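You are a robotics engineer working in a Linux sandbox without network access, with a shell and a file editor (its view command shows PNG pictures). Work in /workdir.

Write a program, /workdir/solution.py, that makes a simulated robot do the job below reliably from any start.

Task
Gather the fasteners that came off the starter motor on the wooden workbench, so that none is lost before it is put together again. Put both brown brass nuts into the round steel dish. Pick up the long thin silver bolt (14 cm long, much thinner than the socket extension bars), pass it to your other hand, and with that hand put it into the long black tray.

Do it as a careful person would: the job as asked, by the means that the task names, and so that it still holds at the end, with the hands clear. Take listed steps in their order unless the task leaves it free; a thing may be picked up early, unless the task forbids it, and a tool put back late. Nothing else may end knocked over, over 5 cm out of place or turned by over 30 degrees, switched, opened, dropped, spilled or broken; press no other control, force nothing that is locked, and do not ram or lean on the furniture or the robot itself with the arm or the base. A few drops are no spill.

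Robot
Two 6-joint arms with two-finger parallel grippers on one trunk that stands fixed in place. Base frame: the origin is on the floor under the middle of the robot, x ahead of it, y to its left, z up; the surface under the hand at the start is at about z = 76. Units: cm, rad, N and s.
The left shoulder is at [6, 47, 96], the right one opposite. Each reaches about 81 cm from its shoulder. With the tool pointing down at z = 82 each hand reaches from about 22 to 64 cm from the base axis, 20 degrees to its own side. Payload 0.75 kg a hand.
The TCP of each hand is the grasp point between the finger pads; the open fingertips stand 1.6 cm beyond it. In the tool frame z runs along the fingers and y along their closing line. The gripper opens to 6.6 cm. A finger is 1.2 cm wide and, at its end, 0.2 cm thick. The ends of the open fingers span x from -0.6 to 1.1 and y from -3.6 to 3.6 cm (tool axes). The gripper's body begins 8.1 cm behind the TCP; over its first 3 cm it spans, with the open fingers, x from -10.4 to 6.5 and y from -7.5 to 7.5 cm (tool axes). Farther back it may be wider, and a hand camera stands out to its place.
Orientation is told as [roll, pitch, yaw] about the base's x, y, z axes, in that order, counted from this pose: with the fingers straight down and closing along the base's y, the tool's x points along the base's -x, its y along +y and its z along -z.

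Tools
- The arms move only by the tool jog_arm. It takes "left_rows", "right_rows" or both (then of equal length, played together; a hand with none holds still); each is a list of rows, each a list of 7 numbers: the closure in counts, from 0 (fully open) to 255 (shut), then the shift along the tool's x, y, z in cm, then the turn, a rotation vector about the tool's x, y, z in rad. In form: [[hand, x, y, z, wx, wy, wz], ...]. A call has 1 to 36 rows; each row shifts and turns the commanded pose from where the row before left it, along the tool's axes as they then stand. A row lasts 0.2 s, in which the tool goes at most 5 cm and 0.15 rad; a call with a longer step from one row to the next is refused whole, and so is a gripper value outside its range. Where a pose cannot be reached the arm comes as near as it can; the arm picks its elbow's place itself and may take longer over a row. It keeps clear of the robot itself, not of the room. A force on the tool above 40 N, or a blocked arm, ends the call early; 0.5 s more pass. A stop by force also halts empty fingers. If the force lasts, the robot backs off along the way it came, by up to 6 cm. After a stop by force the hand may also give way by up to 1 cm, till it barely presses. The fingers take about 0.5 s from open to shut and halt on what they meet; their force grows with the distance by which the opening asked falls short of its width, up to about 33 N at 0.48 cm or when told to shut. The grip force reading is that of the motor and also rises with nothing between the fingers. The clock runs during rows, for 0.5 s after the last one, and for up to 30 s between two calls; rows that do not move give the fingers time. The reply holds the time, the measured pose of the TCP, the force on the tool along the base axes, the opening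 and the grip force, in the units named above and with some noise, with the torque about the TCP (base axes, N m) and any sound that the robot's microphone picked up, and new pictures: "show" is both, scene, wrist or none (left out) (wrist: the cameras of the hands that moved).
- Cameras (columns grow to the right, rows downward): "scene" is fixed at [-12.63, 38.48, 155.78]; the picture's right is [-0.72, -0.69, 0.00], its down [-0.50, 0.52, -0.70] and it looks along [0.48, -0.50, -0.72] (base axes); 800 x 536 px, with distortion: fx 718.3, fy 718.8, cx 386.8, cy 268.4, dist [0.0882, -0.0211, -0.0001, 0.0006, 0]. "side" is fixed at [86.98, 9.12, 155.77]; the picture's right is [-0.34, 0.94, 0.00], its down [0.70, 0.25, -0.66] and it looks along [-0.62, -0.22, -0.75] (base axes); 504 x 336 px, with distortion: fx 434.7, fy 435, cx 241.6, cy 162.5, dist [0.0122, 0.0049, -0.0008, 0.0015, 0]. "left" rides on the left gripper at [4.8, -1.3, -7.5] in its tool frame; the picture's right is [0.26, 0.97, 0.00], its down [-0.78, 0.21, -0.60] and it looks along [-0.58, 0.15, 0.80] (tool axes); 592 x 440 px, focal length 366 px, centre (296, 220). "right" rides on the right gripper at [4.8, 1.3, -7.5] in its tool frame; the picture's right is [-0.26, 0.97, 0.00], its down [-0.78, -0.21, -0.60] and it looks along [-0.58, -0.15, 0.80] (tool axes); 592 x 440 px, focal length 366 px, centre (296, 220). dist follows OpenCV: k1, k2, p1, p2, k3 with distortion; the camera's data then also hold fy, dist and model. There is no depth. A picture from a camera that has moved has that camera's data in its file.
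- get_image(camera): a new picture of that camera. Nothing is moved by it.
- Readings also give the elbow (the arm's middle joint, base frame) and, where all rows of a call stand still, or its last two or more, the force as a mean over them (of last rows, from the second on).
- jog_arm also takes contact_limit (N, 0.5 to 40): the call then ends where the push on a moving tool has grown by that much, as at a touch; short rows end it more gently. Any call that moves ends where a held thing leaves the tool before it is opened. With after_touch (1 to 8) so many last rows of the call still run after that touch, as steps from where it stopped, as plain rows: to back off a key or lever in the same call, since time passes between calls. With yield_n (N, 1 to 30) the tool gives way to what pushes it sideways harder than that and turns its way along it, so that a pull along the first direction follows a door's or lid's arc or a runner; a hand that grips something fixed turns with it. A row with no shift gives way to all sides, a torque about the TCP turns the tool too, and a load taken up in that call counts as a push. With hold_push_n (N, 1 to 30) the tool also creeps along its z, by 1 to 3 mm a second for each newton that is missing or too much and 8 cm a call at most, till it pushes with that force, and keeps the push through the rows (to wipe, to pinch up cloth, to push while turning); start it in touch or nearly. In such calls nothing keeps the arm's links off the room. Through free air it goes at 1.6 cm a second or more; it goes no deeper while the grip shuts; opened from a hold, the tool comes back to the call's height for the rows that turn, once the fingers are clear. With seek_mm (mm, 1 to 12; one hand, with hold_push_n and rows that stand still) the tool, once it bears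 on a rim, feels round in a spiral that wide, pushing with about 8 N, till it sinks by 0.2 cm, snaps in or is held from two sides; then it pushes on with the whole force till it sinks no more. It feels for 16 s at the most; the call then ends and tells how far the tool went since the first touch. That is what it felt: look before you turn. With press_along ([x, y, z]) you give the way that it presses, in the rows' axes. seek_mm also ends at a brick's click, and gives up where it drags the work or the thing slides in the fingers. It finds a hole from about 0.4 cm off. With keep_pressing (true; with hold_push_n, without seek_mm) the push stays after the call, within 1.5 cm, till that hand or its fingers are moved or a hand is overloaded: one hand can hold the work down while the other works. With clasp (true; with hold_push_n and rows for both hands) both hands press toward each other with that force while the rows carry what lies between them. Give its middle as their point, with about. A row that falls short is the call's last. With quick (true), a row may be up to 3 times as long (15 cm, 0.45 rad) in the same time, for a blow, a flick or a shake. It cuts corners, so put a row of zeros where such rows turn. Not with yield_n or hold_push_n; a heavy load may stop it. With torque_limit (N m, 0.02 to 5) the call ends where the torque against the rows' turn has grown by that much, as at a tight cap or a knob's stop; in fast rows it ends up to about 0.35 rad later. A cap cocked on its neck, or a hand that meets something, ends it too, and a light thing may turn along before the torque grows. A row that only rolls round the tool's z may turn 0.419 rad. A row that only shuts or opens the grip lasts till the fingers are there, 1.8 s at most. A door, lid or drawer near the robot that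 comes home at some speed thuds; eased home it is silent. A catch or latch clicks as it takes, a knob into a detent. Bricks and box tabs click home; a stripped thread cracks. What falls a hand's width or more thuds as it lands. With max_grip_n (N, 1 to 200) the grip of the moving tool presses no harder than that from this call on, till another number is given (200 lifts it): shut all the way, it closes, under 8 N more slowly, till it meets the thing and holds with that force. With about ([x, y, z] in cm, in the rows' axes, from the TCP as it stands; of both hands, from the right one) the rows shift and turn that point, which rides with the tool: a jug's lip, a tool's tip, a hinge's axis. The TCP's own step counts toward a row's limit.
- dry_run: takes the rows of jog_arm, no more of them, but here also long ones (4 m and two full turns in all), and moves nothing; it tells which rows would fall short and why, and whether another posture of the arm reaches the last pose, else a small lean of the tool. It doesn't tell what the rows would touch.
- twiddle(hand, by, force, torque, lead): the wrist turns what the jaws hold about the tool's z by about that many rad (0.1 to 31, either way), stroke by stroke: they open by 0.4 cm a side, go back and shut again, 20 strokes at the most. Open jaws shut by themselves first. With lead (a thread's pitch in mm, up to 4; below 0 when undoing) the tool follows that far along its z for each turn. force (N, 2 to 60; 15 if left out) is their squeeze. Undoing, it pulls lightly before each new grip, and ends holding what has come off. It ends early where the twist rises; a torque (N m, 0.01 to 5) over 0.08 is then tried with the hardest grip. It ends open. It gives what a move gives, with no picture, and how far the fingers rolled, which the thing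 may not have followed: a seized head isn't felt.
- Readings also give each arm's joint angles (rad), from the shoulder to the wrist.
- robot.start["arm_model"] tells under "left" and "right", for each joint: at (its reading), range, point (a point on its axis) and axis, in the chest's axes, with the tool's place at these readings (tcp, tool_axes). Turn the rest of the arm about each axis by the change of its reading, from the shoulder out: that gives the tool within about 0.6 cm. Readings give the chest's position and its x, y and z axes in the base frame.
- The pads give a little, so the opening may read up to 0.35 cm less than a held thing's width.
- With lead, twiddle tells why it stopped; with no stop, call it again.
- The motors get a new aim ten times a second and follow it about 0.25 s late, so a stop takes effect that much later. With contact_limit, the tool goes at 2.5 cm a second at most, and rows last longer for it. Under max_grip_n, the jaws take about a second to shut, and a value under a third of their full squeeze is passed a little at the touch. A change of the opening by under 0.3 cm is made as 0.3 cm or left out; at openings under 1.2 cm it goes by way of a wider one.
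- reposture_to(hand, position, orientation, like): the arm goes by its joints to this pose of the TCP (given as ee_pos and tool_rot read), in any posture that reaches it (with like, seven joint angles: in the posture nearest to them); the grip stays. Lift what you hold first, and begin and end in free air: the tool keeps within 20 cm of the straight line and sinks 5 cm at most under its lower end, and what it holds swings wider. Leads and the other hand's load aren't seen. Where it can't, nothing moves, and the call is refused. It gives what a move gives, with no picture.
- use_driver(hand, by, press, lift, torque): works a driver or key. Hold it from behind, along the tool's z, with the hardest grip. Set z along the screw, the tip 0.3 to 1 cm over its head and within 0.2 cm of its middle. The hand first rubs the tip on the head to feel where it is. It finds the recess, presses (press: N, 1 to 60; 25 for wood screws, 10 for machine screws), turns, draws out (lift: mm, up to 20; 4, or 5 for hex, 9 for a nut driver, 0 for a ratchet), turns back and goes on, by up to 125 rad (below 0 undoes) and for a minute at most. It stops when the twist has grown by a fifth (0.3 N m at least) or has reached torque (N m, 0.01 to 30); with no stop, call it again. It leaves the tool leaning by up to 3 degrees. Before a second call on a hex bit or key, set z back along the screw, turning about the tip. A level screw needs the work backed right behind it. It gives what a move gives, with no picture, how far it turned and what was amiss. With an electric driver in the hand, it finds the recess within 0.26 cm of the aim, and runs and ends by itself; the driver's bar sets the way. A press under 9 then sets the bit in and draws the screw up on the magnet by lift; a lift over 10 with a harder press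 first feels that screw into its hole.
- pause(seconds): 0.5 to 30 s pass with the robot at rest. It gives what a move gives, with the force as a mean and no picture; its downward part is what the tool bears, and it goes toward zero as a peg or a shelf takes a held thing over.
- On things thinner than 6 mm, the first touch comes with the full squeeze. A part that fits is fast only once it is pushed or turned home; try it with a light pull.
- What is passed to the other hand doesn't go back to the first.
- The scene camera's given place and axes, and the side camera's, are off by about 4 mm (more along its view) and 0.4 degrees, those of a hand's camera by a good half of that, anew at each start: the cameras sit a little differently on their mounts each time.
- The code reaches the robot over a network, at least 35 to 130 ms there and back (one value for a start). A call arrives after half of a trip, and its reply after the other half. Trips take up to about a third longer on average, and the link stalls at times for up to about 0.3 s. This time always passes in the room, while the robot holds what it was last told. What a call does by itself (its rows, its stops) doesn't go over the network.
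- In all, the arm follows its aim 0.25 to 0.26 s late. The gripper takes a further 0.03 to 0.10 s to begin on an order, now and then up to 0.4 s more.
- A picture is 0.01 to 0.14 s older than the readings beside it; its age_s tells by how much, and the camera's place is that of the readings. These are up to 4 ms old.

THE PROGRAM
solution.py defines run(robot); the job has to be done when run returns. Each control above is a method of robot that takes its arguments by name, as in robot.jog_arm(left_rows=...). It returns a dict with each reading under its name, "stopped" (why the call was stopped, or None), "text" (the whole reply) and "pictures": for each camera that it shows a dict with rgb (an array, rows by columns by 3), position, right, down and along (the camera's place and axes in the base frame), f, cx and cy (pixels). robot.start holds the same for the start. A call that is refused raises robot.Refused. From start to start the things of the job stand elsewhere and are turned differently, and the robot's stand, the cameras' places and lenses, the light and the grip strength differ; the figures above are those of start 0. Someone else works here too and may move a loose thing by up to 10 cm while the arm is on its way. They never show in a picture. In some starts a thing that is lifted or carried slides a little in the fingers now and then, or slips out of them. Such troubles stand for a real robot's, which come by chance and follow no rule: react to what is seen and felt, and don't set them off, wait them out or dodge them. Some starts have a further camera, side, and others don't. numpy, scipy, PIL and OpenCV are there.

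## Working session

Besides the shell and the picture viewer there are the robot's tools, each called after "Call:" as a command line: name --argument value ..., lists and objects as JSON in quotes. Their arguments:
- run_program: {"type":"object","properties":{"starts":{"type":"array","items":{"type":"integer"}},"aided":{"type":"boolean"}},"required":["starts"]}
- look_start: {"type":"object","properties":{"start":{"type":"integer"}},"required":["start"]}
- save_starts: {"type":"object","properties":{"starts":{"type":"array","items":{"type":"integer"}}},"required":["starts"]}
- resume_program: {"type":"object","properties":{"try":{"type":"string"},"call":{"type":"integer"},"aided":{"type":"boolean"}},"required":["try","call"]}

Start 0 reads:
time_s: 0.0
left_ee_pos: [35.63, 21.93, 101.73]
left_tool_rot: [0.005, 0.008, 0.0]
left_wrist_force: [0.7, -0.7, 0.1]
left_ft_torque: [0.05, 0.02, 0.02]
left_gripper_width: 6.59
left_grip_force: 0.0
left_joint angles: [0.702, 0.11, 0.0, 1.578, 0.002, 1.466, 0.702]
left_elbow: [12.99, 41.09, 125.2]
right_ee_pos: [34.18, -9.0, 98.7]
right_tool_rot: [-0.01, 0.007, -0.002]
right_wrist_force: [0.0, 0.5, 0.1]
right_ft_torque: [0.06, -0.04, -0.03]
right_gripper_width: 6.59
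right_grip_force: 0.1
right_joint angles: [0.932, 0.421, 0.0, 1.227, 0.0, 1.508, 0.932]
right_elbow: [16.48, -32.8, 121.0]
chest position: [0.02, 0.01, 95.99]
chest axes: [[1.0, -0.0002, 0.0], [0.0002, 1.0, 0.0], [0.0, 0.0, 1.0]]
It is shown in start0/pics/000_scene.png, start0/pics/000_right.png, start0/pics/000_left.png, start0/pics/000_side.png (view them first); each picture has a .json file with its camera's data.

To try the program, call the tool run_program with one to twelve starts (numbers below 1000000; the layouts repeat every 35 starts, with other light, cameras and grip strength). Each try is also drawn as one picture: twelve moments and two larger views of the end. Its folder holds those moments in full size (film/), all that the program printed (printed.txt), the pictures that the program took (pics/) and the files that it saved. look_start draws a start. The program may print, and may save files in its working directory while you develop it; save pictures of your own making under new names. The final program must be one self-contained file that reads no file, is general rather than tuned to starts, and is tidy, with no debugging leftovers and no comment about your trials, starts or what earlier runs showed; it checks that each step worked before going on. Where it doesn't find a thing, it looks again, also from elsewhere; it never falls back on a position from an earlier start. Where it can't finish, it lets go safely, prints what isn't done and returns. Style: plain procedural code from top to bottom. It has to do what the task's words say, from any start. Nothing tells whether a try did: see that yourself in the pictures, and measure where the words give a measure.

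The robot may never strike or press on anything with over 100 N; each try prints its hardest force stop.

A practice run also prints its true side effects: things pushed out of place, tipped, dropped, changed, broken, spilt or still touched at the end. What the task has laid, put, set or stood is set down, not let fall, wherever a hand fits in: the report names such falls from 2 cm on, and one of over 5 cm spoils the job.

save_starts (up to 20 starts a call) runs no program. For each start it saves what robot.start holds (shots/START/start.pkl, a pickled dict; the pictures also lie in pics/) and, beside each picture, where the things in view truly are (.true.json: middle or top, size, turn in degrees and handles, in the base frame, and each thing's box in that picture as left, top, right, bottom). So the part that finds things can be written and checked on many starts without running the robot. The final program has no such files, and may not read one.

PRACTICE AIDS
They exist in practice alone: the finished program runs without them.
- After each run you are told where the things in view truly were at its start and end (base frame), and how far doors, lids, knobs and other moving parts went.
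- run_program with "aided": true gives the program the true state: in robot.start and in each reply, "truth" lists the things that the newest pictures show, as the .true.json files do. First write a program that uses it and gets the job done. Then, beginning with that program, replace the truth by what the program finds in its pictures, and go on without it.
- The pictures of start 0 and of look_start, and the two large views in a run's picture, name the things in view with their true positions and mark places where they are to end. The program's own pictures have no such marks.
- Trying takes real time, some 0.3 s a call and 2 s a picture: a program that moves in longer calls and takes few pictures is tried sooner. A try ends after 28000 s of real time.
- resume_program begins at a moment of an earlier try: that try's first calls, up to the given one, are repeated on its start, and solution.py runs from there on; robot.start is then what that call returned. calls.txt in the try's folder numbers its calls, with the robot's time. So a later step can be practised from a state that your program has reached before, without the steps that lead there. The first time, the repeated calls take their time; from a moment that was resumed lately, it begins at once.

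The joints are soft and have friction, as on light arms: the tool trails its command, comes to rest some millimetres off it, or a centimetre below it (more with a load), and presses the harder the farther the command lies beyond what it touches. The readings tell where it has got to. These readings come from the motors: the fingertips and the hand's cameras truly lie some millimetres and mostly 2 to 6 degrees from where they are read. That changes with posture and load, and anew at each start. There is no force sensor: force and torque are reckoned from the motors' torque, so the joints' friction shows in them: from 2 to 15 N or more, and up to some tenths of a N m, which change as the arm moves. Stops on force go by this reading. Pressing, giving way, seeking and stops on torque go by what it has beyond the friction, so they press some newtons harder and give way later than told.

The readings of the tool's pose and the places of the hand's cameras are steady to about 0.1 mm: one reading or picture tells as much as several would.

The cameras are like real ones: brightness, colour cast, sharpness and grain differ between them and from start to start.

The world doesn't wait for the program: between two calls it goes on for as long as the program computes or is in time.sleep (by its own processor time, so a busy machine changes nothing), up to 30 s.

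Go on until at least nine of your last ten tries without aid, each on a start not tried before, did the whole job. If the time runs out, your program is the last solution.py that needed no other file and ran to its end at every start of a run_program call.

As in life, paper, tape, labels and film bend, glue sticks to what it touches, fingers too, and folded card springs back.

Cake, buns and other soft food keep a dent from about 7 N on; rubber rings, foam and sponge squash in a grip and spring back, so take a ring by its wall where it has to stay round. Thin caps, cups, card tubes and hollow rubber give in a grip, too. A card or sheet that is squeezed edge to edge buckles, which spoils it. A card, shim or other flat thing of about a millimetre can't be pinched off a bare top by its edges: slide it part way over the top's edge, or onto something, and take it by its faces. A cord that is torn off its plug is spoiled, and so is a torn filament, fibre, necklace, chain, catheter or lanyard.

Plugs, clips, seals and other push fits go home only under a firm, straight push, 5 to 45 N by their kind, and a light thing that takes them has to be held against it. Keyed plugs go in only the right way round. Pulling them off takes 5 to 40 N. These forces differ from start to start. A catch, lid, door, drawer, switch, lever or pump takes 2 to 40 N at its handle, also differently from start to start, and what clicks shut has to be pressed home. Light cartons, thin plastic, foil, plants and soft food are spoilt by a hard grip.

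```bash
cd /workdir; ls -laR . | head -50; cat start0/pics/*.json; nproc; free -g; python3 -c "import cv2, scipy, numpy, sys; print(cv2.__version__, scipy.__version__, numpy.__version__, sys.version)"; pip list 2>/dev/null
```

```text
.:
total 16
drwxr-xr-x  4 agent agent 4096 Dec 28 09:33 .
drwxr-xr-x 22 root  root  4096 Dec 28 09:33 ..
drwxr-xr-x  2 agent agent 4096 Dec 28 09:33 pics
drwxr-xr-x  3 agent agent 4096 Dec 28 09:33 start0

./pics:
total 8
drwxr-xr-x 2 agent agent 4096 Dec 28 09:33 .
drwxr-xr-x 4 agent agent 4096 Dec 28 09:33 ..

./start0:
total 12
drwxr-xr-x 3 agent agent 4096 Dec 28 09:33 .
drwxr-xr-x 4 agent agent 4096 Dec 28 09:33 ..
drwxr-xr-x 2 agent agent 4096 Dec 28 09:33 pics

./start0/pics:
total 1452
drwxr-xr-x 2 agent agent   4096 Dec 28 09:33 .
drwxr-xr-x 3 agent agent   4096 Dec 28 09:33 ..
-rw-r--r-- 1 agent agent    195 Jan  1  1970 000_left.json
-rw-r--r-- 1 agent agent 286362 Jan  1  1970 000_left.png
-rw-r--r-- 1 agent agent    197 Jan  1  1970 000_right.json
-rw-r--r-- 1 agent agent 342175 Jan  1  1970 000_right.png
-rw-r--r-- 1 agent agent    277 Jan  1  1970 000_scene.json
-rw-r--r-- 1 agent agent 574549 Jan  1  1970 000_scene.png
-rw-r--r-- 1 agent agent    273 Jan  1  1970 000_side.json
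-rw-r--r-- 1 agent agent 253271 Jan  1  1970 000_side.png
{"position": [30.98, 20.54, 109.26], "right": [-0.2554, 0.9668, 0.0087], "down": [0.7812, 0.201, 0.5911], "along": [0.5697, 0.1578, -0.8066], "f": 366.3, "cx": 296.0, "cy": 220.0, "age_s": 0.027}{"position": [29.56, -7.67, 106.26], "right": [0.2583, 0.966, -0.0117], "down": [0.7798, -0.2014, 0.5926], "along": [0.5701, -0.1621, -0.8053], "f": 366.3, "cx": 296.0, "cy": 220.0, "age_s": 0.017}{"position": [-12.63, 38.48, 155.78], "right": [-0.7198, -0.6942, 0.0], "down": [-0.4979, 0.5163, -0.6968], "along": [0.4837, -0.5016, -0.7173], "f": 718.3, "cx": 386.8, "cy": 268.4, "fy": 718.8, "dist": [0.0882, -0.0211, -0.0001, 0.0006, 0], "model": "radial", "age_s": 0.043}{"position": [86.98, 9.12, 155.77], "right": [-0.3377, 0.9413, 0.0], "down": [0.7039, 0.2525, -0.6639], "along": [-0.6249, -0.2242, -0.7478], "f": 434.7, "cx": 241.6, "cy": 162.5, "fy": 435.0, "dist": [0.0122, 0.0049, -0.0008, 0.0015, 0], "model": "radial", "age_s": 0.034}2
               total        used        free      shared  buff/cache   available
Mem:               3           0           3           0           0           3
Swap:              0           0           0
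4.12.0 1.16.1 2.3.5 3.13.15 (main, Aug  5 2026, 12:25:43) [GCC 15.3.0]
```

View /workdir/start0/pics/000_scene.png

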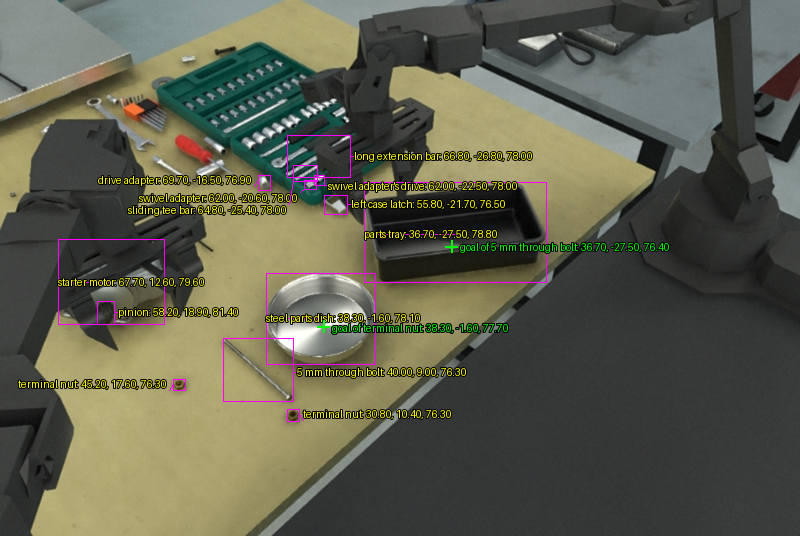

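View /workdir/start0/pics/000_right.png

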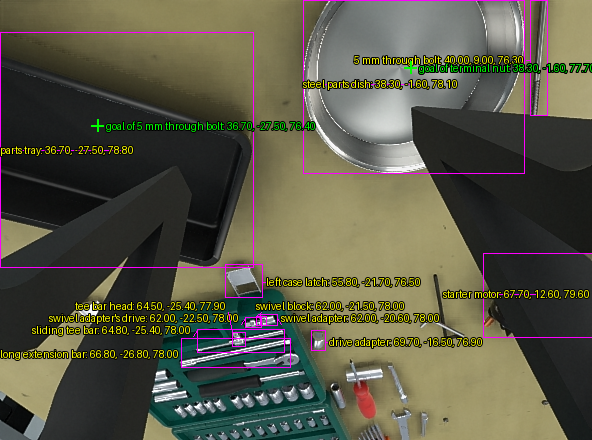

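View /workdir/start0/pics/000_left.png

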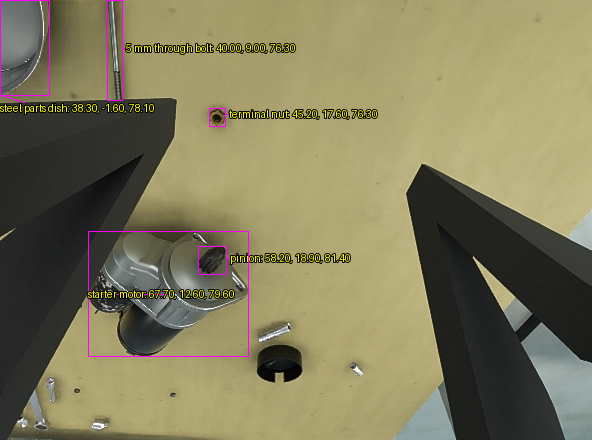

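View /workdir/start0/pics/000_side.png

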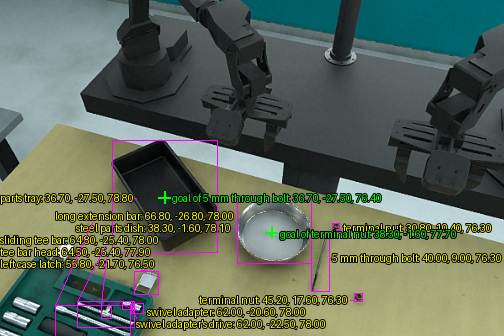

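Call:
save_starts --starts '[0,1,2,3,4,5,6,7,8,9,10,11,12,13,14,15,16,17,18,19]'

```text
shots/0: start.pkl, pics/000_scene.true.json, pics/000_right.true.json, pics/000_left.true.json, pics/000_side.true.json
shots/1: start.pkl, pics/000_scene.true.json, pics/000_right.true.json, pics/000_left.true.json, pics/000_side.true.json
shots/2: start.pkl, pics/000_scene.true.json, pics/000_right.true.json, pics/000_left.true.json, pics/000_side.true.json
shots/3: start.pkl, pics/000_scene.true.json, pics/000_right.true.json, pics/000_left.true.json, pics/000_side.true.json
shots/4: start.pkl, pics/000_scene.true.json, pics/000_right.true.json, pics/000_left.true.json, pics/000_side.true.json
shots/5: start.pkl, pics/000_scene.true.json, pics/000_right.true.json, pics/000_left.true.json, pics/000_side.true.json
shots/6: start.pkl, pics/000_scene.true.json, pics/000_right.true.json, pics/000_left.true.json, pics/000_side.true.json
shots/7: start.pkl, pics/000_scene.true.json, pics/000_right.true.json, pics/000_left.true.json, pics/000_side.true.json
shots/8: start.pkl, pics/000_scene.true.json, pics/000_right.true.json, pics/000_left.true.json, pics/000_side.true.json
shots/9: start.pkl, pics/000_scene.true.json, pics/000_right.true.json, pics/000_left.true.json, pics/000_side.true.json
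shots/10: start.pkl, pics/000_scene.true.json, pics/000_right.true.json, pics/000_left.true.json, pics/000_side.true.json
shots/11: start.pkl, pics/000_scene.true.json, pics/000_right.true.json, pics/000_left.true.json, pics/000_side.true.json
shots/12: start.pkl, pics/000_scene.true.json, pics/000_right.true.json, pics/000_left.true.json, pics/000_side.true.json
shots/13: start.pkl, pics/000_scene.true.json, pics/000_right.true.json, pics/000_left.true.json, pics/000_side.true.json
shots/14: start.pkl, pics/000_scene.true.json, pics/000_right.true.json, pics/000_left.true.json, pics/000_side.true.json
shots/15: start.pkl, pics/000_scene.true.json, pics/000_right.true.json, pics/000_left.true.json, pics/000_side.true.json
shots/16: start.pkl, pics/000_scene.true.json, pics/000_right.true.json, pics/000_left.true.json, pics/000_side.true.json
shots/17: start.pkl, pics/000_scene.true.json, pics/000_right.true.json, pics/000_left.true.json, pics/000_side.true.json
shots/18: start.pkl, pics/000_scene.true.json, pics/000_right.true.json, pics/000_left.true.json, pics/000_side.true.json
shots/19: start.pkl, pics/000_scene.true.json, pics/000_right.true.json, pics/000_left.true.json, pics/000_side.true.json
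```

```bash
cd /workdir; ls; ls shots shots/0 shots/0/pics; cat shots/0/pics/000_scene.true.json; echo; python3 -c "
import pickle
d=pickle.load(open('shots/0/start.pkl','rb'))
for k,v in d.items():
    if k=='pictures':
        for c,p in v.items(): print(c,{a:(b.shape if a=='rgb' else b) for a,b in p.items()})
    else: print(k,':',v)
"
```

```text
pics
shots
start0
shots:
0
1
10
11
12
13
14
15
16
17
18
19
2
3
4
5
6
7
8
9

shots/0:
pics
start.pkl

shots/0/pics:
000_left.json
000_left.png
000_left.true.json
000_right.json
000_right.png
000_right.true.json
000_scene.json
000_scene.png
000_scene.true.json
000_side.json
000_side.png
000_side.true.json
{"time_s": 0.0, "things": [{"name": "terminal nut", "centre": [30.8, 10.4, 76.3], "size": [1.5, 1.3, 0.6], "yaw": 6.0, "tilt": 0, "foot_top_z": [76.0, 76.6], "box": [287, 409, 299, 421]}, {"name": "steel parts dish", "centre": [38.3, -1.6, 78.1], "size": [15.0, 14.6, 4.2], "yaw": -174.0, "tilt": 0, "foot_top_z": [76.0, 80.2], "box": [266, 273, 375, 364]}, {"name": "terminal nut", "centre": [45.2, 17.6, 76.3], "size": [1.5, 1.3, 0.6], "yaw": -121.0, "tilt": 0, "foot_top_z": [76.0, 76.6], "box": [173, 379, 185, 390]}, {"name": "5 mm through bolt", "centre": [40.0, 9.0, 76.3], "size": [0.9, 0.8, 14.0], "yaw": -90.0, "tilt": 91, "foot_top_z": [75.8, 76.8], "box": [223, 338, 293, 401]}, {"name": "black tray", "top": [36.7, -27.5, 76.4], "size": [24.4, 12.4], "yaw": -126.0}, {"name": "parts tray", "centre": [36.7, -27.5, 78.8], "size": [25.0, 13.0, 5.6], "yaw": -126.0, "tilt": 0, "foot_top_z": [76.0, 81.6], "box": [364, 182, 546, 282]}, {"name": "pinion", "centre": [58.2, 18.9, 81.4], "moves": "turns", "axis": [0.9, -0.43, -0.11], "pivot": [58.5, 18.8, 81.3], "now": 0.0, "shut_open": [0.0, 360.0], "box": [97, 301, 114, 324]}, {"name":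 "left case latch", "centre": [55.8, -21.7, 76.5], "handles": [[54.8, -21.7, 76.6]], "moves": "turns", "axis": [0.0, -1.0, 0.0], "pivot": [58.4, -21.7, 76.6], "now": 0.0, "shut_open": [-90.0, 0.0], "box": [324, 195, 347, 214]}, {"name": "swivel adapter", "centre": [62.0, -20.6, 78.0], "size": [1.3, 1.3, 1.8], "yaw": -180.0, "tilt": 91, "foot_top_z": [77.3, 78.8], "box": [304, 180, 316, 189]}, {"name": "swivel block", "centre": [62.0, -21.5, 78.0], "moves": "turns", "axis": [-0.99, 0.0, -0.12], "pivot": [62.0, -21.2, 78.0], "now": -0.0, "shut_open": [-40.0, 40.0]}, {"name": "swivel adapter's drive", "centre": [62.0, -22.5, 78.0], "moves": "turns", "axis": [0.12, 0.01, -0.99], "pivot": [62.0, -21.7, 78.0], "now": 0.0, "shut_open": [-40.0, 40.0], "box": [314, 175, 324, 185]}, {"name": "starter motor", "centre": [67.7, 12.6, 79.6], "size": [15.2, 8.9, 19.6], "yaw": -117.0, "tilt": 96, "foot_top_z": [72.7, 86.5], "box": [58, 239, 164, 324]}, {"name": "tee bar head", "centre": [64.5, -25.4, 77.9], "moves": "slides", "axis": [0.0, 1.0, 0.0], "now": -0.0, "shut_open": [-4.9, 4.9]}, {"name": "sliding tee bar", "centre": [64.8, -25.4, 78.0], "size": [0.7, 0.7, 11.6], "yaw": 180.0, "tilt": 90, "foot_top_z": [77.6, 78.4], "box": [293, 165, 317, 181]}, {"name": "drive adapter", "centre": [69.7, -16.5, 76.9], "size": [1.7, 1.7, 2.6], "yaw": -112.0, "tilt": 90, "foot_top_z": [75.9, 77.8], "box": [258, 175, 270, 190]}, {"name": "long extension bar", "centre": [66.8, -26.8, 78.0], "size": [1.2, 1.2, 15.0], "yaw": 0.0, "tilt": 91, "foot_top_z": [77.2, 78.8], "box": [287, 135, 350, 177]}]}
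stopped : None
text : time_s: 0.0
left_ee_pos: [35.63, 21.93, 101.73]
left_tool_rot: [0.005, 0.008, 0.0]
left_wrist_force: [0.7, -0.7, 0.1]
left_ft_torque: [0.05, 0.02, 0.02]
left_gripper_width: 6.59
left_grip_force: 0.0
left_joint angles: [0.702, 0.11, 0.0, 1.578, 0.002, 1.466, 0.702]
left_elbow: [12.99, 41.09, 125.2]
right_ee_pos: [34.18, -9.0, 98.7]
right_tool_rot: [-0.01, 0.007, -0.002]
right_wrist_force: [0.0, 0.5, 0.1]
right_ft_torque: [0.06, -0.04, -0.03]
right_gripper_width: 6.59
right_grip_force: 0.1
right_joint angles: [0.932, 0.421, 0.0, 1.227, 0.0, 1.508, 0.932]
right_elbow: [16.48, -32.8, 121.0]
chest position: [0.02, 0.01, 95.99]
chest axes: [[1.0, -0.0002, 0.0], [0.0002, 1.0, 0.0], [0.0, 0.0, 1.0]]
time_s : 0.0
left_ee_pos : [35.63, 21.93, 101.73]
left_tool_rot : [0.005, 0.008, 0.0]
left_wrist_force : [0.7, -0.7, 0.1]
left_ft_torque : [0.05, 0.02, 0.02]
left_gripper_width : 6.59
left_grip_force : 0.0
left_joint angles : [0.702, 0.11, 0.0, 1.578, 0.002, 1.466, 0.702]
left_elbow : [12.99, 41.09, 125.2]
right_ee_pos : [34.18, -9.0, 98.7]
right_tool_rot : [-0.01, 0.007, -0.002]
right_wrist_force : [0.0, 0.5, 0.1]
right_ft_torque : [0.06, -0.04, -0.03]
right_gripper_width : 6.59
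right_grip_force : 0.1
right_joint angles : [0.932, 0.421, 0.0, 1.227, 0.0, 1.508, 0.932]
right_elbow : [16.48, -32.8, 121.0]
chest position : [0.02, 0.01, 95.99]
chest axes : [[1.0, -0.0002, 0.0], [0.0002, 1.0, 0.0], [0.0, 0.0, 1.0]]
scene {'position': array([-12.63,  38.48, 155.78]), 'right': array([-0.7198, -0.6942,  0.    ]), 'down': array([-0.4979,  0.5163, -0.6968]), 'along': array([ 0.4837, -0.5016, -0.7173]), 'f': 718.3, 'cx': 386.8, 'cy': 268.4, 'fy': 718.8, 'dist': array([ 0.0882, -0.0211, -0.0001,  0.0006,  0.    ]), 'model': 'radial', 'age_s': 0.043, 'rgb': (536, 800, 3)}
right {'position': array([ 29.56,  -7.67, 106.26]), 'right': array([ 0.2583,  0.966 , -0.0117]), 'down': array([ 0.7798, -0.2014,  0.5926]), 'along': array([ 0.5701, -0.1621, -0.8053]), 'f': 366.3, 'cx': 296.0, 'cy': 220.0, 'age_s': 0.017, 'rgb': (440, 592, 3)}
left {'position': array([ 30.98,  20.54, 109.26]), 'right': array([-0.2554,  0.9668,  0.0087]), 'down': array([0.7812, 0.201 , 0.5911]), 'along': array([ 0.5697,  0.1578, -0.8066]), 'f': 366.3, 'cx': 296.0, 'cy': 220.0, 'age_s': 0.027, 'rgb': (440, 592, 3)}
side {'position': array([ 86.98,   9.12, 155.77]), 'right': array([-0.3377,  0.9413,  0.    ]), 'down': array([ 0.7039,  0.2525, -0.6639]), 'along': array([-0.6249, -0.2242, -0.7478]), 'f': 434.7, 'cx': 241.6, 'cy': 162.5, 'fy': 435.0, 'dist': array([ 0.0122,  0.0049, -0.0008,  0.0015,  0.    ]), 'model': 'radial', 'age_s': 0.034, 'rgb': (336, 504, 3)}
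arm_model : {'left': {'at': [0.70162, 0.10978, 0.0, 1.57725, 0.0014, 1.46538, 0.70127], 'range': [[-3.05433, 3.05433], [-1.81514, 1.22173], [0.0, 0.0], [0.03491, 3.10669], [-3.05433, 3.05433], [-1.8326, 2.19911], [-3.05433, 3.05433]], 'point': [[6.0, 47.0, -4.8], [6.0, 47.0, 0.0], [6.0, 47.0, 0.0], [13.03, 41.06, 29.17], [28.2, 28.23, 26.85], [35.79, 21.82, 25.69], [35.69, 21.89, 15.22]], 'axis': [[0.0, 0.0, -1.0], [0.6455, 0.7637, 0.0], [0.0, 0.0, 0.0], [0.6455, 0.7637, 0.0], [-0.7586, 0.6412, 0.116], [0.6454, 0.7638, -0.0013], [0.0091, -0.0059, 0.9999]], 'slides': [False, False, False, False, False, False, False], 'tcp': [35.61, 21.94, 5.72], 'tool_axes': [[-1.0, -0.0005, 0.0083], [-0.0005, 1.0, 0.006], [-0.0083, 0.0059, -0.9999]]}, 'right': {'at': [0.93253, 0.42045, 0.0, 1.22679, 0.00017, 1.50744, 0.93288], 'range': [[-3.05433, 3.05433], [-1.81514, 1.22173], [0.0, 0.0], [0.03491, 3.10669], [-3.05433, 3.05433], [-1.8326, 2.19911], [-3.05433, 3.05433]], 'point': [[6.0, -47.0, -4.8], [6.0, -47.0, 0.0], [6.0, -47.0, 0.0], [16.53, -32.8, 24.96], [28.42, -16.78, 23.43], [34.36, -8.78, 22.66], [34.27, -8.89, 12.19]], 'axis': [[0.0, 0.0, 1.0], [-0.8031, 0.5958, 0.0], [0.0, 0.0, 0.0], [-0.8031, 0.5958, 0.0], [0.5941, 0.8008, -0.0764], [-0.8031, 0.5958, 0.0002], [-0.008, -0.0105, -0.9999]], 'slides': [False, False, False, False, False, False, False], 'tcp': [34.2, -8.99, 2.69], 'tool_axes': [[-1.0, 0.0012, 0.0072], [0.0011, 0.9999, -0.0105], [-0.0072, -0.0105, -0.9999]]}}
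```

Call:
save_starts --starts '[20,21,22,23,24,25,26,27,28,29,30,31,32,33,34]'

```text
shots/20: start.pkl, pics/000_scene.true.json, pics/000_right.true.json, pics/000_left.true.json, pics/000_side.true.json
shots/21: start.pkl, pics/000_scene.true.json, pics/000_right.true.json, pics/000_left.true.json, pics/000_side.true.json
shots/22: start.pkl, pics/000_scene.true.json, pics/000_right.true.json, pics/000_left.true.json, pics/000_side.true.json
shots/23: start.pkl, pics/000_scene.true.json, pics/000_right.true.json, pics/000_left.true.json, pics/000_side.true.json
shots/24: start.pkl, pics/000_scene.true.json, pics/000_right.true.json, pics/000_left.true.json, pics/000_side.true.json
shots/25: start.pkl, pics/000_scene.true.json, pics/000_right.true.json, pics/000_left.true.json, pics/000_side.true.json
shots/26: start.pkl, pics/000_scene.true.json, pics/000_right.true.json, pics/000_left.true.json, pics/000_side.true.json
shots/27: start.pkl, pics/000_scene.true.json, pics/000_right.true.json, pics/000_left.true.json, pics/000_side.true.json
shots/28: start.pkl, pics/000_scene.true.json, pics/000_right.true.json, pics/000_left.true.json, pics/000_side.true.json
shots/29: start.pkl, pics/000_scene.true.json, pics/000_right.true.json, pics/000_left.true.json, pics/000_side.true.json
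shots/30: start.pkl, pics/000_scene.true.json, pics/000_right.true.json, pics/000_left.true.json, pics/000_side.true.json
shots/31: start.pkl, pics/000_scene.true.json, pics/000_right.true.json, pics/000_left.true.json, pics/000_side.true.json
shots/32: start.pkl, pics/000_scene.true.json, pics/000_right.true.json, pics/000_left.true.json, pics/000_side.true.json
shots/33: start.pkl, pics/000_scene.true.json, pics/000_right.true.json, pics/000_left.true.json, pics/000_side.true.json
shots/34: start.pkl, pics/000_scene.true.json, pics/000_right.true.json, pics/000_left.true.json, pics/000_side.true.json
```

```bash
cd /workdir; mkdir -p dev; cat > dev/common.py <<'E'
import pickle, json, glob, os, numpy as np, cv2
def load(s):
    d=pickle.load(open(f'/workdir/shots/{s}/start.pkl','rb'))
    T={}
    seen=set(); things=[]
    for f in sorted(glob.glob(f'/workdir/shots/{s}/pics/*.true.json')):
        cam=os.path.basename(f)[4:-10]
        th=json.load(open(f))['things']; T[cam]=th
        for t in th:
            k=(t['name'],tuple(t.get('centre',t.get('top',[]))))
            if k not in seen: seen.add(k); things.append(t)
    return d,T,things
E
python3 - <<'E'
import sys; sys.path.insert(0,'/workdir/dev')
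from common import *
for s in range(20):
    d,T,th=load(s)
    print(s,list(d['pictures']),d['left_ee_pos'],d['right_ee_pos'], d['pictures']['scene']['position'], d['pictures']['scene']['rgb'].shape, d['pictures']['scene']['f'])
    for t in th:
        if t['name'] in('terminal nut','steel parts dish','5 mm through bolt','parts tray','starter motor'):
            print('    ',t['name'],t['centre'],t['size'],t['yaw'],t['tilt'])
E
```

```text
0 ['scene', 'right', 'left', 'side'] [35.63, 21.93, 101.73] [34.18, -9.0, 98.7] [-12.63  38.48 155.78] (536, 800, 3) 718.3
     terminal nut [30.8, 10.4, 76.3] [1.5, 1.3, 0.6] 6.0 0
     steel parts dish [38.3, -1.6, 78.1] [15.0, 14.6, 4.2] -174.0 0
     terminal nut [45.2, 17.6, 76.3] [1.5, 1.3, 0.6] -121.0 0
     5 mm through bolt [40.0, 9.0, 76.3] [0.9, 0.8, 14.0] -90.0 91
     parts tray [36.7, -27.5, 78.8] [25.0, 13.0, 5.6] -126.0 0
     starter motor [67.7, 12.6, 79.6] [15.2, 8.9, 19.6] -117.0 96
1 ['scene', 'right', 'left', 'side'] [32.95, 13.07, 101.02] [30.56, -17.95, 109.67] [104.68  19.87 124.52] (536, 800, 3) 707.8
     terminal nut [36.2, 16.6, 76.3] [1.5, 1.3, 0.6] 92.0 0
     steel parts dish [39.2, -11.4, 78.1] [15.0, 14.6, 4.2] -4.0 0
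     terminal nut [45.5, 9.3, 76.3] [1.5, 1.3, 0.6] 82.0 0
     5 mm through bolt [40.0, 4.0, 76.3] [0.9, 0.8, 14.0] -90.0 91
     starter motor [67.7, 7.6, 79.6] [15.2, 8.9, 19.6] -117.0 96
     parts tray [37.1, -39.3, 78.8] [25.0, 13.0, 5.6] 70.0 0
2 ['scene', 'right', 'left', 'side'] [33.42, 11.61, 102.12] [27.26, -9.93, 107.16] [ 93.72  44.32 121.7 ] (536, 800, 3) 670.9
     terminal nut [40.9, 16.4, 76.3] [1.5, 1.3, 0.6] 106.0 0
     steel parts dish [41.9, -7.5, 78.1] [15.0, 14.6, 4.2] 90.0 0
     terminal nut [50.8, 14.9, 76.3] [1.5, 1.3, 0.6] 147.0 0
     5 mm through bolt [40.0, 4.0, 76.3] [0.9, 0.8, 14.0] -90.0 91
     starter motor [67.7, 7.6, 79.6] [15.2, 8.9, 19.6] -117.0 96
     parts tray [43.2, -35.5, 78.8] [25.0, 13.0, 5.6] 134.0 0
3 ['scene', 'right', 'left', 'side'] [30.96, 17.11, 105.18] [33.75, -10.73, 103.54] [ 87.35  10.34 149.18] (536, 800, 3) 718.3
     terminal nut [31.2, 8.8, 76.3] [1.5, 1.3, 0.6] -155.0 0
     steel parts dish [45.2, 3.1, 78.1] [15.0, 14.6, 4.2] -92.0 0
     terminal nut [45.6, 19.3, 76.3] [1.5, 1.3, 0.6] -156.0 0
     5 mm through bolt [40.0, 14.0, 76.3] [0.9, 0.8, 14.0] -90.0 91
     parts tray [33.6, -20.8, 78.8] [25.0, 13.0, 5.6] 19.0 0
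     starter motor [67.7, 17.6, 79.6] [15.2, 8.9, 19.6] -117.0 96
4 ['scene', 'right', 'left', 'side'] [28.06, 7.41, 107.27] [36.4, -20.56, 101.27] [107.86 -44.61 117.78] (536, 800, 3) 718.3
     terminal nut [50.6, 6.8, 76.3] [1.5, 1.3, 0.6] -87.0 0
     steel parts dish [33.3, -14.2, 78.1] [15.0, 14.6, 4.2] -91.0 0
     terminal nut [36.0, 6.2, 76.3] [1.5, 1.3, 0.6] 160.0 0
     5 mm through bolt [40.0, -1.0, 76.3] [0.9, 0.8, 14.0] -90.0 91
     parts tray [31.8, -39.5, 78.8] [25.0, 13.0, 5.6] 56.0 0
5 ['scene', 'right', 'left', 'side'] [35.68, 21.84, 104.09] [33.82, -10.26, 98.73] [ 99.65 -12.16 148.74] (536, 800, 3) 696.9
     terminal nut [49.4, 28.5, 76.3] [1.5, 1.3, 0.6] 44.0 0
     steel parts dish [43.4, 0.6, 78.1] [15.0, 14.6, 4.2] 6.0 0
     terminal nut [39.5, 22.6, 76.3] [1.5, 1.3, 0.6] -107.0 0
     5 mm through bolt [40.0, 14.0, 76.3] [0.9, 0.8, 14.0] -90.0 91
     parts tray [33.0, -27.5, 78.8] [25.0, 13.0, 5.6] -52.0 0
     starter motor [67.7, 17.6, 79.6] [15.2, 8.9, 19.6] -117.0 96
6 ['scene', 'right', 'left', 'side'] [31.6, 16.02, 108.58] [33.94, -9.99, 103.39] [ 97.02  12.69 153.91] (536, 800, 3) 668.4
     terminal nut [40.3, 18.3, 76.3] [1.5, 1.3, 0.6] 137.0 0
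     steel parts dish [34.6, 2.6, 78.1] [15.0, 14.6, 4.2] 164.0 0
     terminal nut [50.3, 24.7, 76.3] [1.5, 1.3, 0.6] 86.0 0
     5 mm through bolt [40.0, 14.0, 76.3] [0.9, 0.8, 14.0] -90.0 91
     parts tray [42.9, -28.8, 78.8] [25.0, 13.0, 5.6] 32.0 0
7 ['scene', 'right', 'left', 'side'] [34.81, 6.44, 101.93] [37.41, -24.22, 101.87] [ 90.66 -17.35 156.86] (536, 800, 3) 712.1
     terminal nut [27.6, 6.9, 76.3] [1.5, 1.3, 0.6] -103.0 0
     steel parts dish [35.3, -5.6, 78.1] [15.0, 14.6, 4.2] 89.0 0
     terminal nut [47.4, -2.0, 76.3] [1.5, 1.3, 0.6] 159.0 0
     5 mm through bolt [40.0, 4.0, 76.3] [0.9, 0.8, 14.0] -90.0 91
     parts tray [39.7, -37.1, 78.8] [25.0, 13.0, 5.6] -150.0 0
     starter motor [67.7, 7.6, 79.6] [15.2, 8.9, 19.6] -117.0 96
8 ['scene', 'right', 'left', 'side'] [43.79, 36.89, 103.67] [28.81, -3.48, 105.64] [ 95.96   3.85 153.65] (536, 800, 3) 705.6
     terminal nut [34.4, 28.2, 76.3] [1.5, 1.3, 0.6] -161.0 0
     steel parts dish [45.0, 2.0, 78.1] [15.0, 14.6, 4.2] -90.0 0
     terminal nut [52.3, 23.9, 76.3] [1.5, 1.3, 0.6] 59.0 0
     5 mm through bolt [40.0, 14.0, 76.3] [0.9, 0.8, 14.0] -90.0 91
     parts tray [34.6, -21.2, 78.8] [25.0, 13.0, 5.6] 110.0 0
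     starter motor [67.7, 17.6, 79.6] [15.2, 8.9, 19.6] -117.0 96
9 ['scene', 'right', 'left', 'side'] [33.96, 10.02, 98.76] [38.37, -16.53, 98.8] [ 89.77  -8.88 163.61] (536, 800, 3) 714.0
     terminal nut [53.1, 16.9, 76.3] [1.5, 1.3, 0.6] -11.0 0
     steel parts dish [38.3, -8.8, 78.1] [15.0, 14.6, 4.2] 159.0 0
     terminal nut [45.5, 9.5, 76.3] [1.5, 1.3, 0.6] 141.0 0
     5 mm through bolt [40.0, 4.0, 76.3] [0.9, 0.8, 14.0] -90.0 91
     parts tray [43.6, -37.6, 78.8] [25.0, 13.0, 5.6] -70.0 0
     starter motor [67.7, 7.6, 79.6] [15.2, 8.9, 19.6] -117.0 96
10 ['scene', 'right', 'left', 'side'] [34.78, 23.2, 106.1] [28.72, -4.25, 106.21] [ 62.48  71.46 123.45] (536, 800, 3) 598.2
     terminal nut [51.9, 21.7, 76.3] [1.5, 1.3, 0.6] 174.0 0
     steel parts dish [44.4, -1.1, 78.1] [15.0, 14.6, 4.2] -175.0 0
     terminal nut [46.7, 27.7, 76.3] [1.5, 1.3, 0.6] -24.0 0
     5 mm through bolt [40.0, 14.0, 76.3] [0.9, 0.8, 14.0] -90.0 91
     parts tray [40.4, -25.0, 78.8] [25.0, 13.0, 5.6] 109.0 0
     starter motor [67.7, 17.6, 79.6] [15.2, 8.9, 19.6] -117.0 96
11 ['scene', 'right', 'left', 'side'] [33.58, 24.91, 104.26] [34.72, -6.78, 102.96] [ 61.95  57.93 146.81] (536, 800, 3) 560.7
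     terminal nut [40.1, 26.2, 76.3] [1.5, 1.3, 0.6] -160.0 0
     steel parts dish [42.0, 1.5, 78.1] [15.0, 14.6, 4.2] 132.0 0
     terminal nut [53.3, 20.3, 76.3] [1.5, 1.3, 0.6] -81.0 0
     5 mm through bolt [40.0, 14.0, 76.3] [0.9, 0.8, 14.0] -90.0 91
     parts tray [38.7, -27.5, 78.8] [25.0, 13.0, 5.6] -23.0 0
     starter motor [67.7, 17.6, 79.6] [15.2, 8.9, 19.6] -117.0 96
12 ['scene', 'right', 'left', 'side'] [27.3, 9.89, 107.35] [26.09, -12.6, 109.58] [ 66.28  52.94 147.37] (536, 800, 3) 596.7
     terminal nut [39.6, 20.8, 76.3] [1.5, 1.3, 0.6] 162.0 0
     steel parts dish [37.4, -19.0, 78.1] [15.0, 14.6, 4.2] 153.0 0
     terminal nut [50.8, 12.8, 76.3] [1.5, 1.3, 0.6] -162.0 0
     5 mm through bolt [40.0, 4.0, 76.3] [0.9, 0.8, 14.0] -90.0 91
13 ['scene', 'right', 'left', 'side'] [32.85, 13.24, 98.73] [38.15, -17.16, 98.79] [ 93.61  17.45 146.84] (536, 800, 3) 571.2
     terminal nut [52.0, 15.1, 76.3] [1.5, 1.3, 0.6] -63.0 0
     steel parts dish [31.4, -14.2, 78.1] [15.0, 14.6, 4.2] 141.0 0
     terminal nut [52.1, 18.4, 76.3] [1.5, 1.3, 0.6] 80.0 0
     5 mm through bolt [40.0, 4.0, 76.3] [0.9, 0.8, 14.0] -90.0 91
     parts tray [36.1, -37.4, 78.8] [25.0, 13.0, 5.6] 165.0 0
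     starter motor [67.7, 7.6, 79.6] [15.2, 8.9, 19.6] -117.0 96
14 ['scene', 'right', 'left', 'side'] [32.74, 13.46, 102.22] [33.17, -12.47, 104.58] [ 62.63  -0.76 172.1 ] (536, 800, 3) 718.3
     terminal nut [36.1, 11.6, 76.3] [1.5, 1.3, 0.6] -6.0 0
     steel parts dish [47.7, -4.7, 78.1] [15.0, 14.6, 4.2] -75.0 0
     terminal nut [47.1, 20.7, 76.3] [1.5, 1.3, 0.6] 107.0 0
     5 mm through bolt [40.0, 14.0, 76.3] [0.9, 0.8, 14.0] -90.0 91
     parts tray [33.8, -28.3, 78.8] [25.0, 13.0, 5.6] -156.0 0
     starter motor [67.7, 17.6, 79.6] [15.2, 8.9, 19.6] -117.0 96
15 ['scene', 'right', 'left', 'side'] [35.43, -0.01, 98.45] [31.78, -39.29, 110.14] [ 9.8170e+01 -6.0000e-02  1.4683e+02] (536, 800, 3) 718.3
     terminal nut [31.6, -10.1, 76.3] [1.5, 1.3, 0.6] -21.0 0
     steel parts dish [44.5, -16.7, 78.1] [15.0, 14.6, 4.2] 174.0 0
     terminal nut [43.7, -0.1, 76.3] [1.5, 1.3, 0.6] 151.0 0
     5 mm through bolt [40.0, -6.0, 76.3] [0.9, 0.8, 14.0] -90.0 91
     parts tray [36.0, -49.2, 78.8] [25.0, 13.0, 5.6] -41.0 0
     starter motor [67.7, -2.4, 79.6] [15.2, 8.9, 19.6] -117.0 96
16 ['scene', 'right', 'left', 'side'] [27.8, 8.27, 105.0] [33.0, -12.85, 101.63] [-23.52  44.2  125.03] (536, 800, 3) 718.3
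     terminal nut [37.5, 15.9, 76.3] [1.5, 1.3, 0.6] -179.0 0
     steel parts dish [40.6, -7.1, 78.1] [15.0, 14.6, 4.2] -72.0 0
     terminal nut [50.1, 13.9, 76.3] [1.5, 1.3, 0.6] -168.0 0
     5 mm through bolt [40.0, 4.0, 76.3] [0.9, 0.8, 14.0] -90.0 91
     parts tray [44.5, -37.0, 78.8] [25.0, 13.0, 5.6] 101.0 0
     starter motor [67.7, 7.6, 79.6] [15.2, 8.9, 19.6] -117.0 96
17 ['scene', 'right', 'left', 'side'] [34.64, 7.51, 101.91] [30.93, -17.35, 109.02] [102.87  25.76 125.64] (536, 800, 3) 718.3
     terminal nut [35.3, 14.3, 76.3] [1.5, 1.3, 0.6] -84.0 0
     steel parts dish [43.2, -12.3, 78.1] [15.0, 14.6, 4.2] -102.0 0
     terminal nut [46.0, 12.0, 76.3] [1.5, 1.3, 0.6] -4.0 0
     5 mm through bolt [40.0, -1.0, 76.3] [0.9, 0.8, 14.0] -90.0 91
     starter motor [67.7, 2.6, 79.6] [15.2, 8.9, 19.6] -117.0 96
     parts tray [40.1, -39.2, 78.8] [25.0, 13.0, 5.6] 175.0 0
18 ['scene', 'right', 'left', 'side'] [33.0, 12.82, 103.17] [27.61, -8.82, 107.14] [-18.47  31.16 152.77] (536, 800, 3) 718.3
     terminal nut [50.2, 17.9, 76.3] [1.5, 1.3, 0.6] 157.0 0
     steel parts dish [32.8, -3.7, 78.1] [15.0, 14.6, 4.2] 84.0 0
     terminal nut [50.3, 14.0, 76.3] [1.5, 1.3, 0.6] 89.0 0
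     5 mm through bolt [40.0, 9.0, 76.3] [0.9, 0.8, 14.0] -90.0 91
     parts tray [44.7, -29.3, 78.8] [25.0, 13.0, 5.6] 106.0 0
     starter motor [67.7, 12.6, 79.6] [15.2, 8.9, 19.6] -117.0 96
19 ['scene', 'right', 'left', 'side'] [34.3, 23.96, 100.94] [34.89, -5.89, 98.6] [122.84   8.58 170.04] (536, 800, 3) 718.3
     terminal nut [46.9, 27.9, 76.3] [1.5, 1.3, 0.6] 129.0 0
     steel parts dish [31.5, 1.0, 78.1] [15.0, 14.6, 4.2] 41.0 0
     terminal nut [52.7, 20.5, 76.3] [1.5, 1.3, 0.6] -30.0 0
     5 mm through bolt [40.0, 14.0, 76.3] [0.9, 0.8, 14.0] -90.0 91
     parts tray [34.9, -23.1, 78.8] [25.0, 13.0, 5.6] -13.0 0
     starter motor [67.7, 17.6, 79.6] [15.2, 8.9, 19.6] -117.0 96
```

```bash
cd /workdir; python3 - <<'E'
import sys; sys.path.insert(0,'/workdir/dev')
from common import *
for s in range(20,35):
    d,T,th=load(s)
    print(s,list(d['pictures']),d['left_ee_pos'],d['right_ee_pos'], d['pictures']['scene']['position'], d['pictures']['scene']['f'])
    print('   ',' | '.join(f"{t['name'][:12]} {t['centre']} {t['yaw']}" for t in th if t['name'] in('terminal nut','steel parts dish','5 mm through bolt','parts tray')))
for cam,w,h,n in(('scene',533,357,12),):
    for k in range(3):
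        ims=[]
        for s in range(k*12,k*12+12):
            if s<35:
                d,T,th=load(s); im=cv2.resize(d['pictures'][cam]['rgb'][:,:,::-1],(w,h),interpolation=cv2.INTER_AREA).copy()
                cv2.putText(im,str(s),(5,25),0,0.9,(0,0,255),2)
            else: im=np.zeros((h,w,3),np.uint8)
            ims.append(im)
        cv2.imwrite(f'dev/m_{cam}{k}.png',np.vstack([np.hstack(ims[i*3:i*3+3]) for i in range(4)]))
E
```

```text
20 ['scene', 'right', 'left', 'side'] [38.84, 30.68, 102.64] [33.96, -9.7, 98.74] [100.73 -19.3  138.79] 670.9
    terminal nut [30.1, 9.3, 76.3] 12.0 | steel parts  [43.2, 3.0, 78.1] -105.0 | terminal nut [52.7, 30.4, 76.3] 38.0 | 5 mm through [40.0, 14.0, 76.3] -90.0 | parts tray [37.8, -19.3, 78.8] 166.0
21 ['scene', 'right', 'left', 'side'] [33.43, 11.64, 98.73] [30.67, -17.76, 111.2] [ 97.13 -34.47 142.12] 718.3
    terminal nut [36.6, 10.7, 76.3] -69.0 | steel parts  [45.2, -10.9, 78.1] -84.0 | terminal nut [42.3, 11.9, 76.3] 12.0 | 5 mm through [40.0, -1.0, 76.3] -90.0 | parts tray [33.9, -35.8, 78.8] 98.0
22 ['scene', 'right', 'left', 'side'] [32.81, 13.3, 98.78] [33.93, -9.98, 103.09] [-32.    48.71 113.84] 718.3
    terminal nut [32.2, 7.1, 76.3] 84.0 | steel parts  [44.9, -2.8, 78.1] -11.0 | terminal nut [47.2, 21.2, 76.3] -179.0 | 5 mm through [40.0, 14.0, 76.3] -90.0 | parts tray [40.7, -23.6, 78.8] 3.0
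23 ['scene', 'right', 'left', 'side'] [32.83, 13.33, 98.78] [27.03, -10.59, 106.11] [ 59.18  25.25 164.45] 554.9
    terminal nut [41.4, 16.2, 76.3] 153.0 | steel parts  [39.6, -8.4, 78.1] 37.0 | terminal nut [45.2, 11.1, 76.3] 57.0 | 5 mm through [40.0, 4.0, 76.3] -90.0 | parts tray [36.1, -37.4, 78.8] -99.0
24 ['scene', 'right', 'left', 'side'] [30.54, 17.95, 111.38] [34.43, -8.09, 100.81] [ 24.59   9.29 168.61] 718.3
    terminal nut [50.8, 12.8, 76.3] -22.0 | steel parts  [50.0, -3.0, 78.1] -90.0 | terminal nut [42.5, 20.1, 76.3] 87.0 | 5 mm through [45.0, 9.0, 76.3] -90.0 | parts tray [34.3, -12.2, 78.8] 88.0
25 ['scene', 'right', 'left', 'side'] [35.16, 4.23, 98.63] [35.95, -21.41, 101.14] [ 93.38  42.42 121.16] 686.8
    terminal nut [33.2, 3.2, 76.3] -123.0 | steel parts  [35.4, -11.9, 78.1] -99.0 | terminal nut [46.6, 13.7, 76.3] -96.0 | 5 mm through [40.0, -1.0, 76.3] -90.0 | parts tray [41.1, -45.8, 78.8] -70.0
26 ['scene', 'right', 'left', 'side'] [28.99, 1.43, 104.94] [39.62, -28.06, 101.95] [ 79.21  23.75 158.63] 689.6
    terminal nut [37.5, 12.3, 76.3] -71.0 | steel parts  [34.2, -20.7, 78.1] 169.0 | terminal nut [45.3, -2.2, 76.3] 171.0 | 5 mm through [40.0, -6.0, 76.3] -90.0 | parts tray [35.6, -46.1, 78.8] -62.0
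27 ['scene', 'right', 'left', 'side'] [32.87, 13.19, 98.75] [33.89, -10.18, 98.7] [ 93.72   6.24 160.41] 696.4
    terminal nut [34.4, 25.9, 76.3] 123.0 | steel parts  [40.5, -3.7, 78.1] -162.0 | terminal nut [48.5, 13.2, 76.3] 166.0 | 5 mm through [40.0, 9.0, 76.3] -90.0 | parts tray [41.0, -36.2, 78.8] 119.0
28 ['scene', 'right', 'left', 'side'] [33.71, 10.73, 98.8] [26.43, -11.97, 106.74] [ 99.   -18.37 144.02] 718.3
    terminal nut [27.6, 4.5, 76.3] 43.0 | steel parts  [37.5, -10.1, 78.1] -172.0 | terminal nut [40.7, 15.9, 76.3] -131.0 | 5 mm through [40.0, 4.0, 76.3] -90.0 | parts tray [35.6, -34.8, 78.8] -19.0
29 ['scene', 'right', 'left', 'side'] [33.91, 10.12, 98.69] [37.2, -19.05, 98.85] [ 75.15  54.28 122.85] 632.9
    terminal nut [36.7, 8.5, 76.3] 176.0 | steel parts  [38.3, -13.0, 78.1] 16.0 | terminal nut [49.9, 11.7, 76.3] -81.0 | 5 mm through [40.0, -1.0, 76.3] -90.0 | parts tray [41.1, -40.7, 78.8] -126.0
30 ['scene', 'right', 'left', 'side'] [28.92, 20.58, 111.37] [28.54, -5.02, 106.54] [ 76.54  37.53 153.19] 593.2
    terminal nut [51.8, 24.1, 76.3] -37.0 | steel parts  [39.0, 3.0, 78.1] 174.0 | terminal nut [44.9, 18.4, 76.3] 161.0 | 5 mm through [40.0, 14.0, 76.3] -90.0 | parts tray [38.6, -19.7, 78.8] 19.0
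31 ['scene', 'right', 'left', 'side'] [36.36, 20.69, 103.16] [28.73, -3.9, 106.45] [ 97.29 -28.16 146.11] 663.7
    terminal nut [44.9, 32.1, 76.3] 128.0 | steel parts  [37.1, 1.7, 78.1] -15.0 | terminal nut [50.8, 19.6, 76.3] -11.0 | 5 mm through [40.0, 14.0, 76.3] -90.0 | parts tray [41.4, -24.1, 78.8] 177.0
32 ['scene', 'right', 'left', 'side'] [40.73, 25.73, 101.55] [35.08, -4.84, 100.95] [ 87.66  62.33 116.15] 663.7
    terminal nut [43.2, 32.1, 76.3] -106.0 | steel parts  [39.5, 2.0, 78.1] 67.0 | terminal nut [34.4, 19.4, 76.3] -31.0 | 5 mm through [40.0, 14.0, 76.3] -90.0 | parts tray [39.9, -25.6, 78.8] -108.0
33 ['scene', 'right', 'left', 'side'] [40.8, 22.52, 101.77] [38.43, -16.41, 98.8] [ 95.46  -9.44 154.14] 718.3
    terminal nut [37.0, 14.1, 76.3] -44.0 | steel parts  [44.8, -6.6, 78.1] 92.0 | terminal nut [49.9, 17.9, 76.3] -51.0 | 5 mm through [40.0, 4.0, 76.3] -90.0 | parts tray [41.7, -31.0, 78.8] 81.0
34 ['scene', 'right', 'left', 'side'] [36.82, 19.84, 101.66] [27.37, -9.61, 106.04] [108.49  21.65 117.5 ] 704.1
    terminal nut [32.7, 17.1, 76.3] 126.0 | steel parts  [41.8, 1.6, 78.1] -153.0 | terminal nut [51.1, 14.6, 76.3] 91.0 | 5 mm through [40.0, 14.0, 76.3] -90.0 | parts tray [40.9, -26.6, 78.8] -34.0
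```

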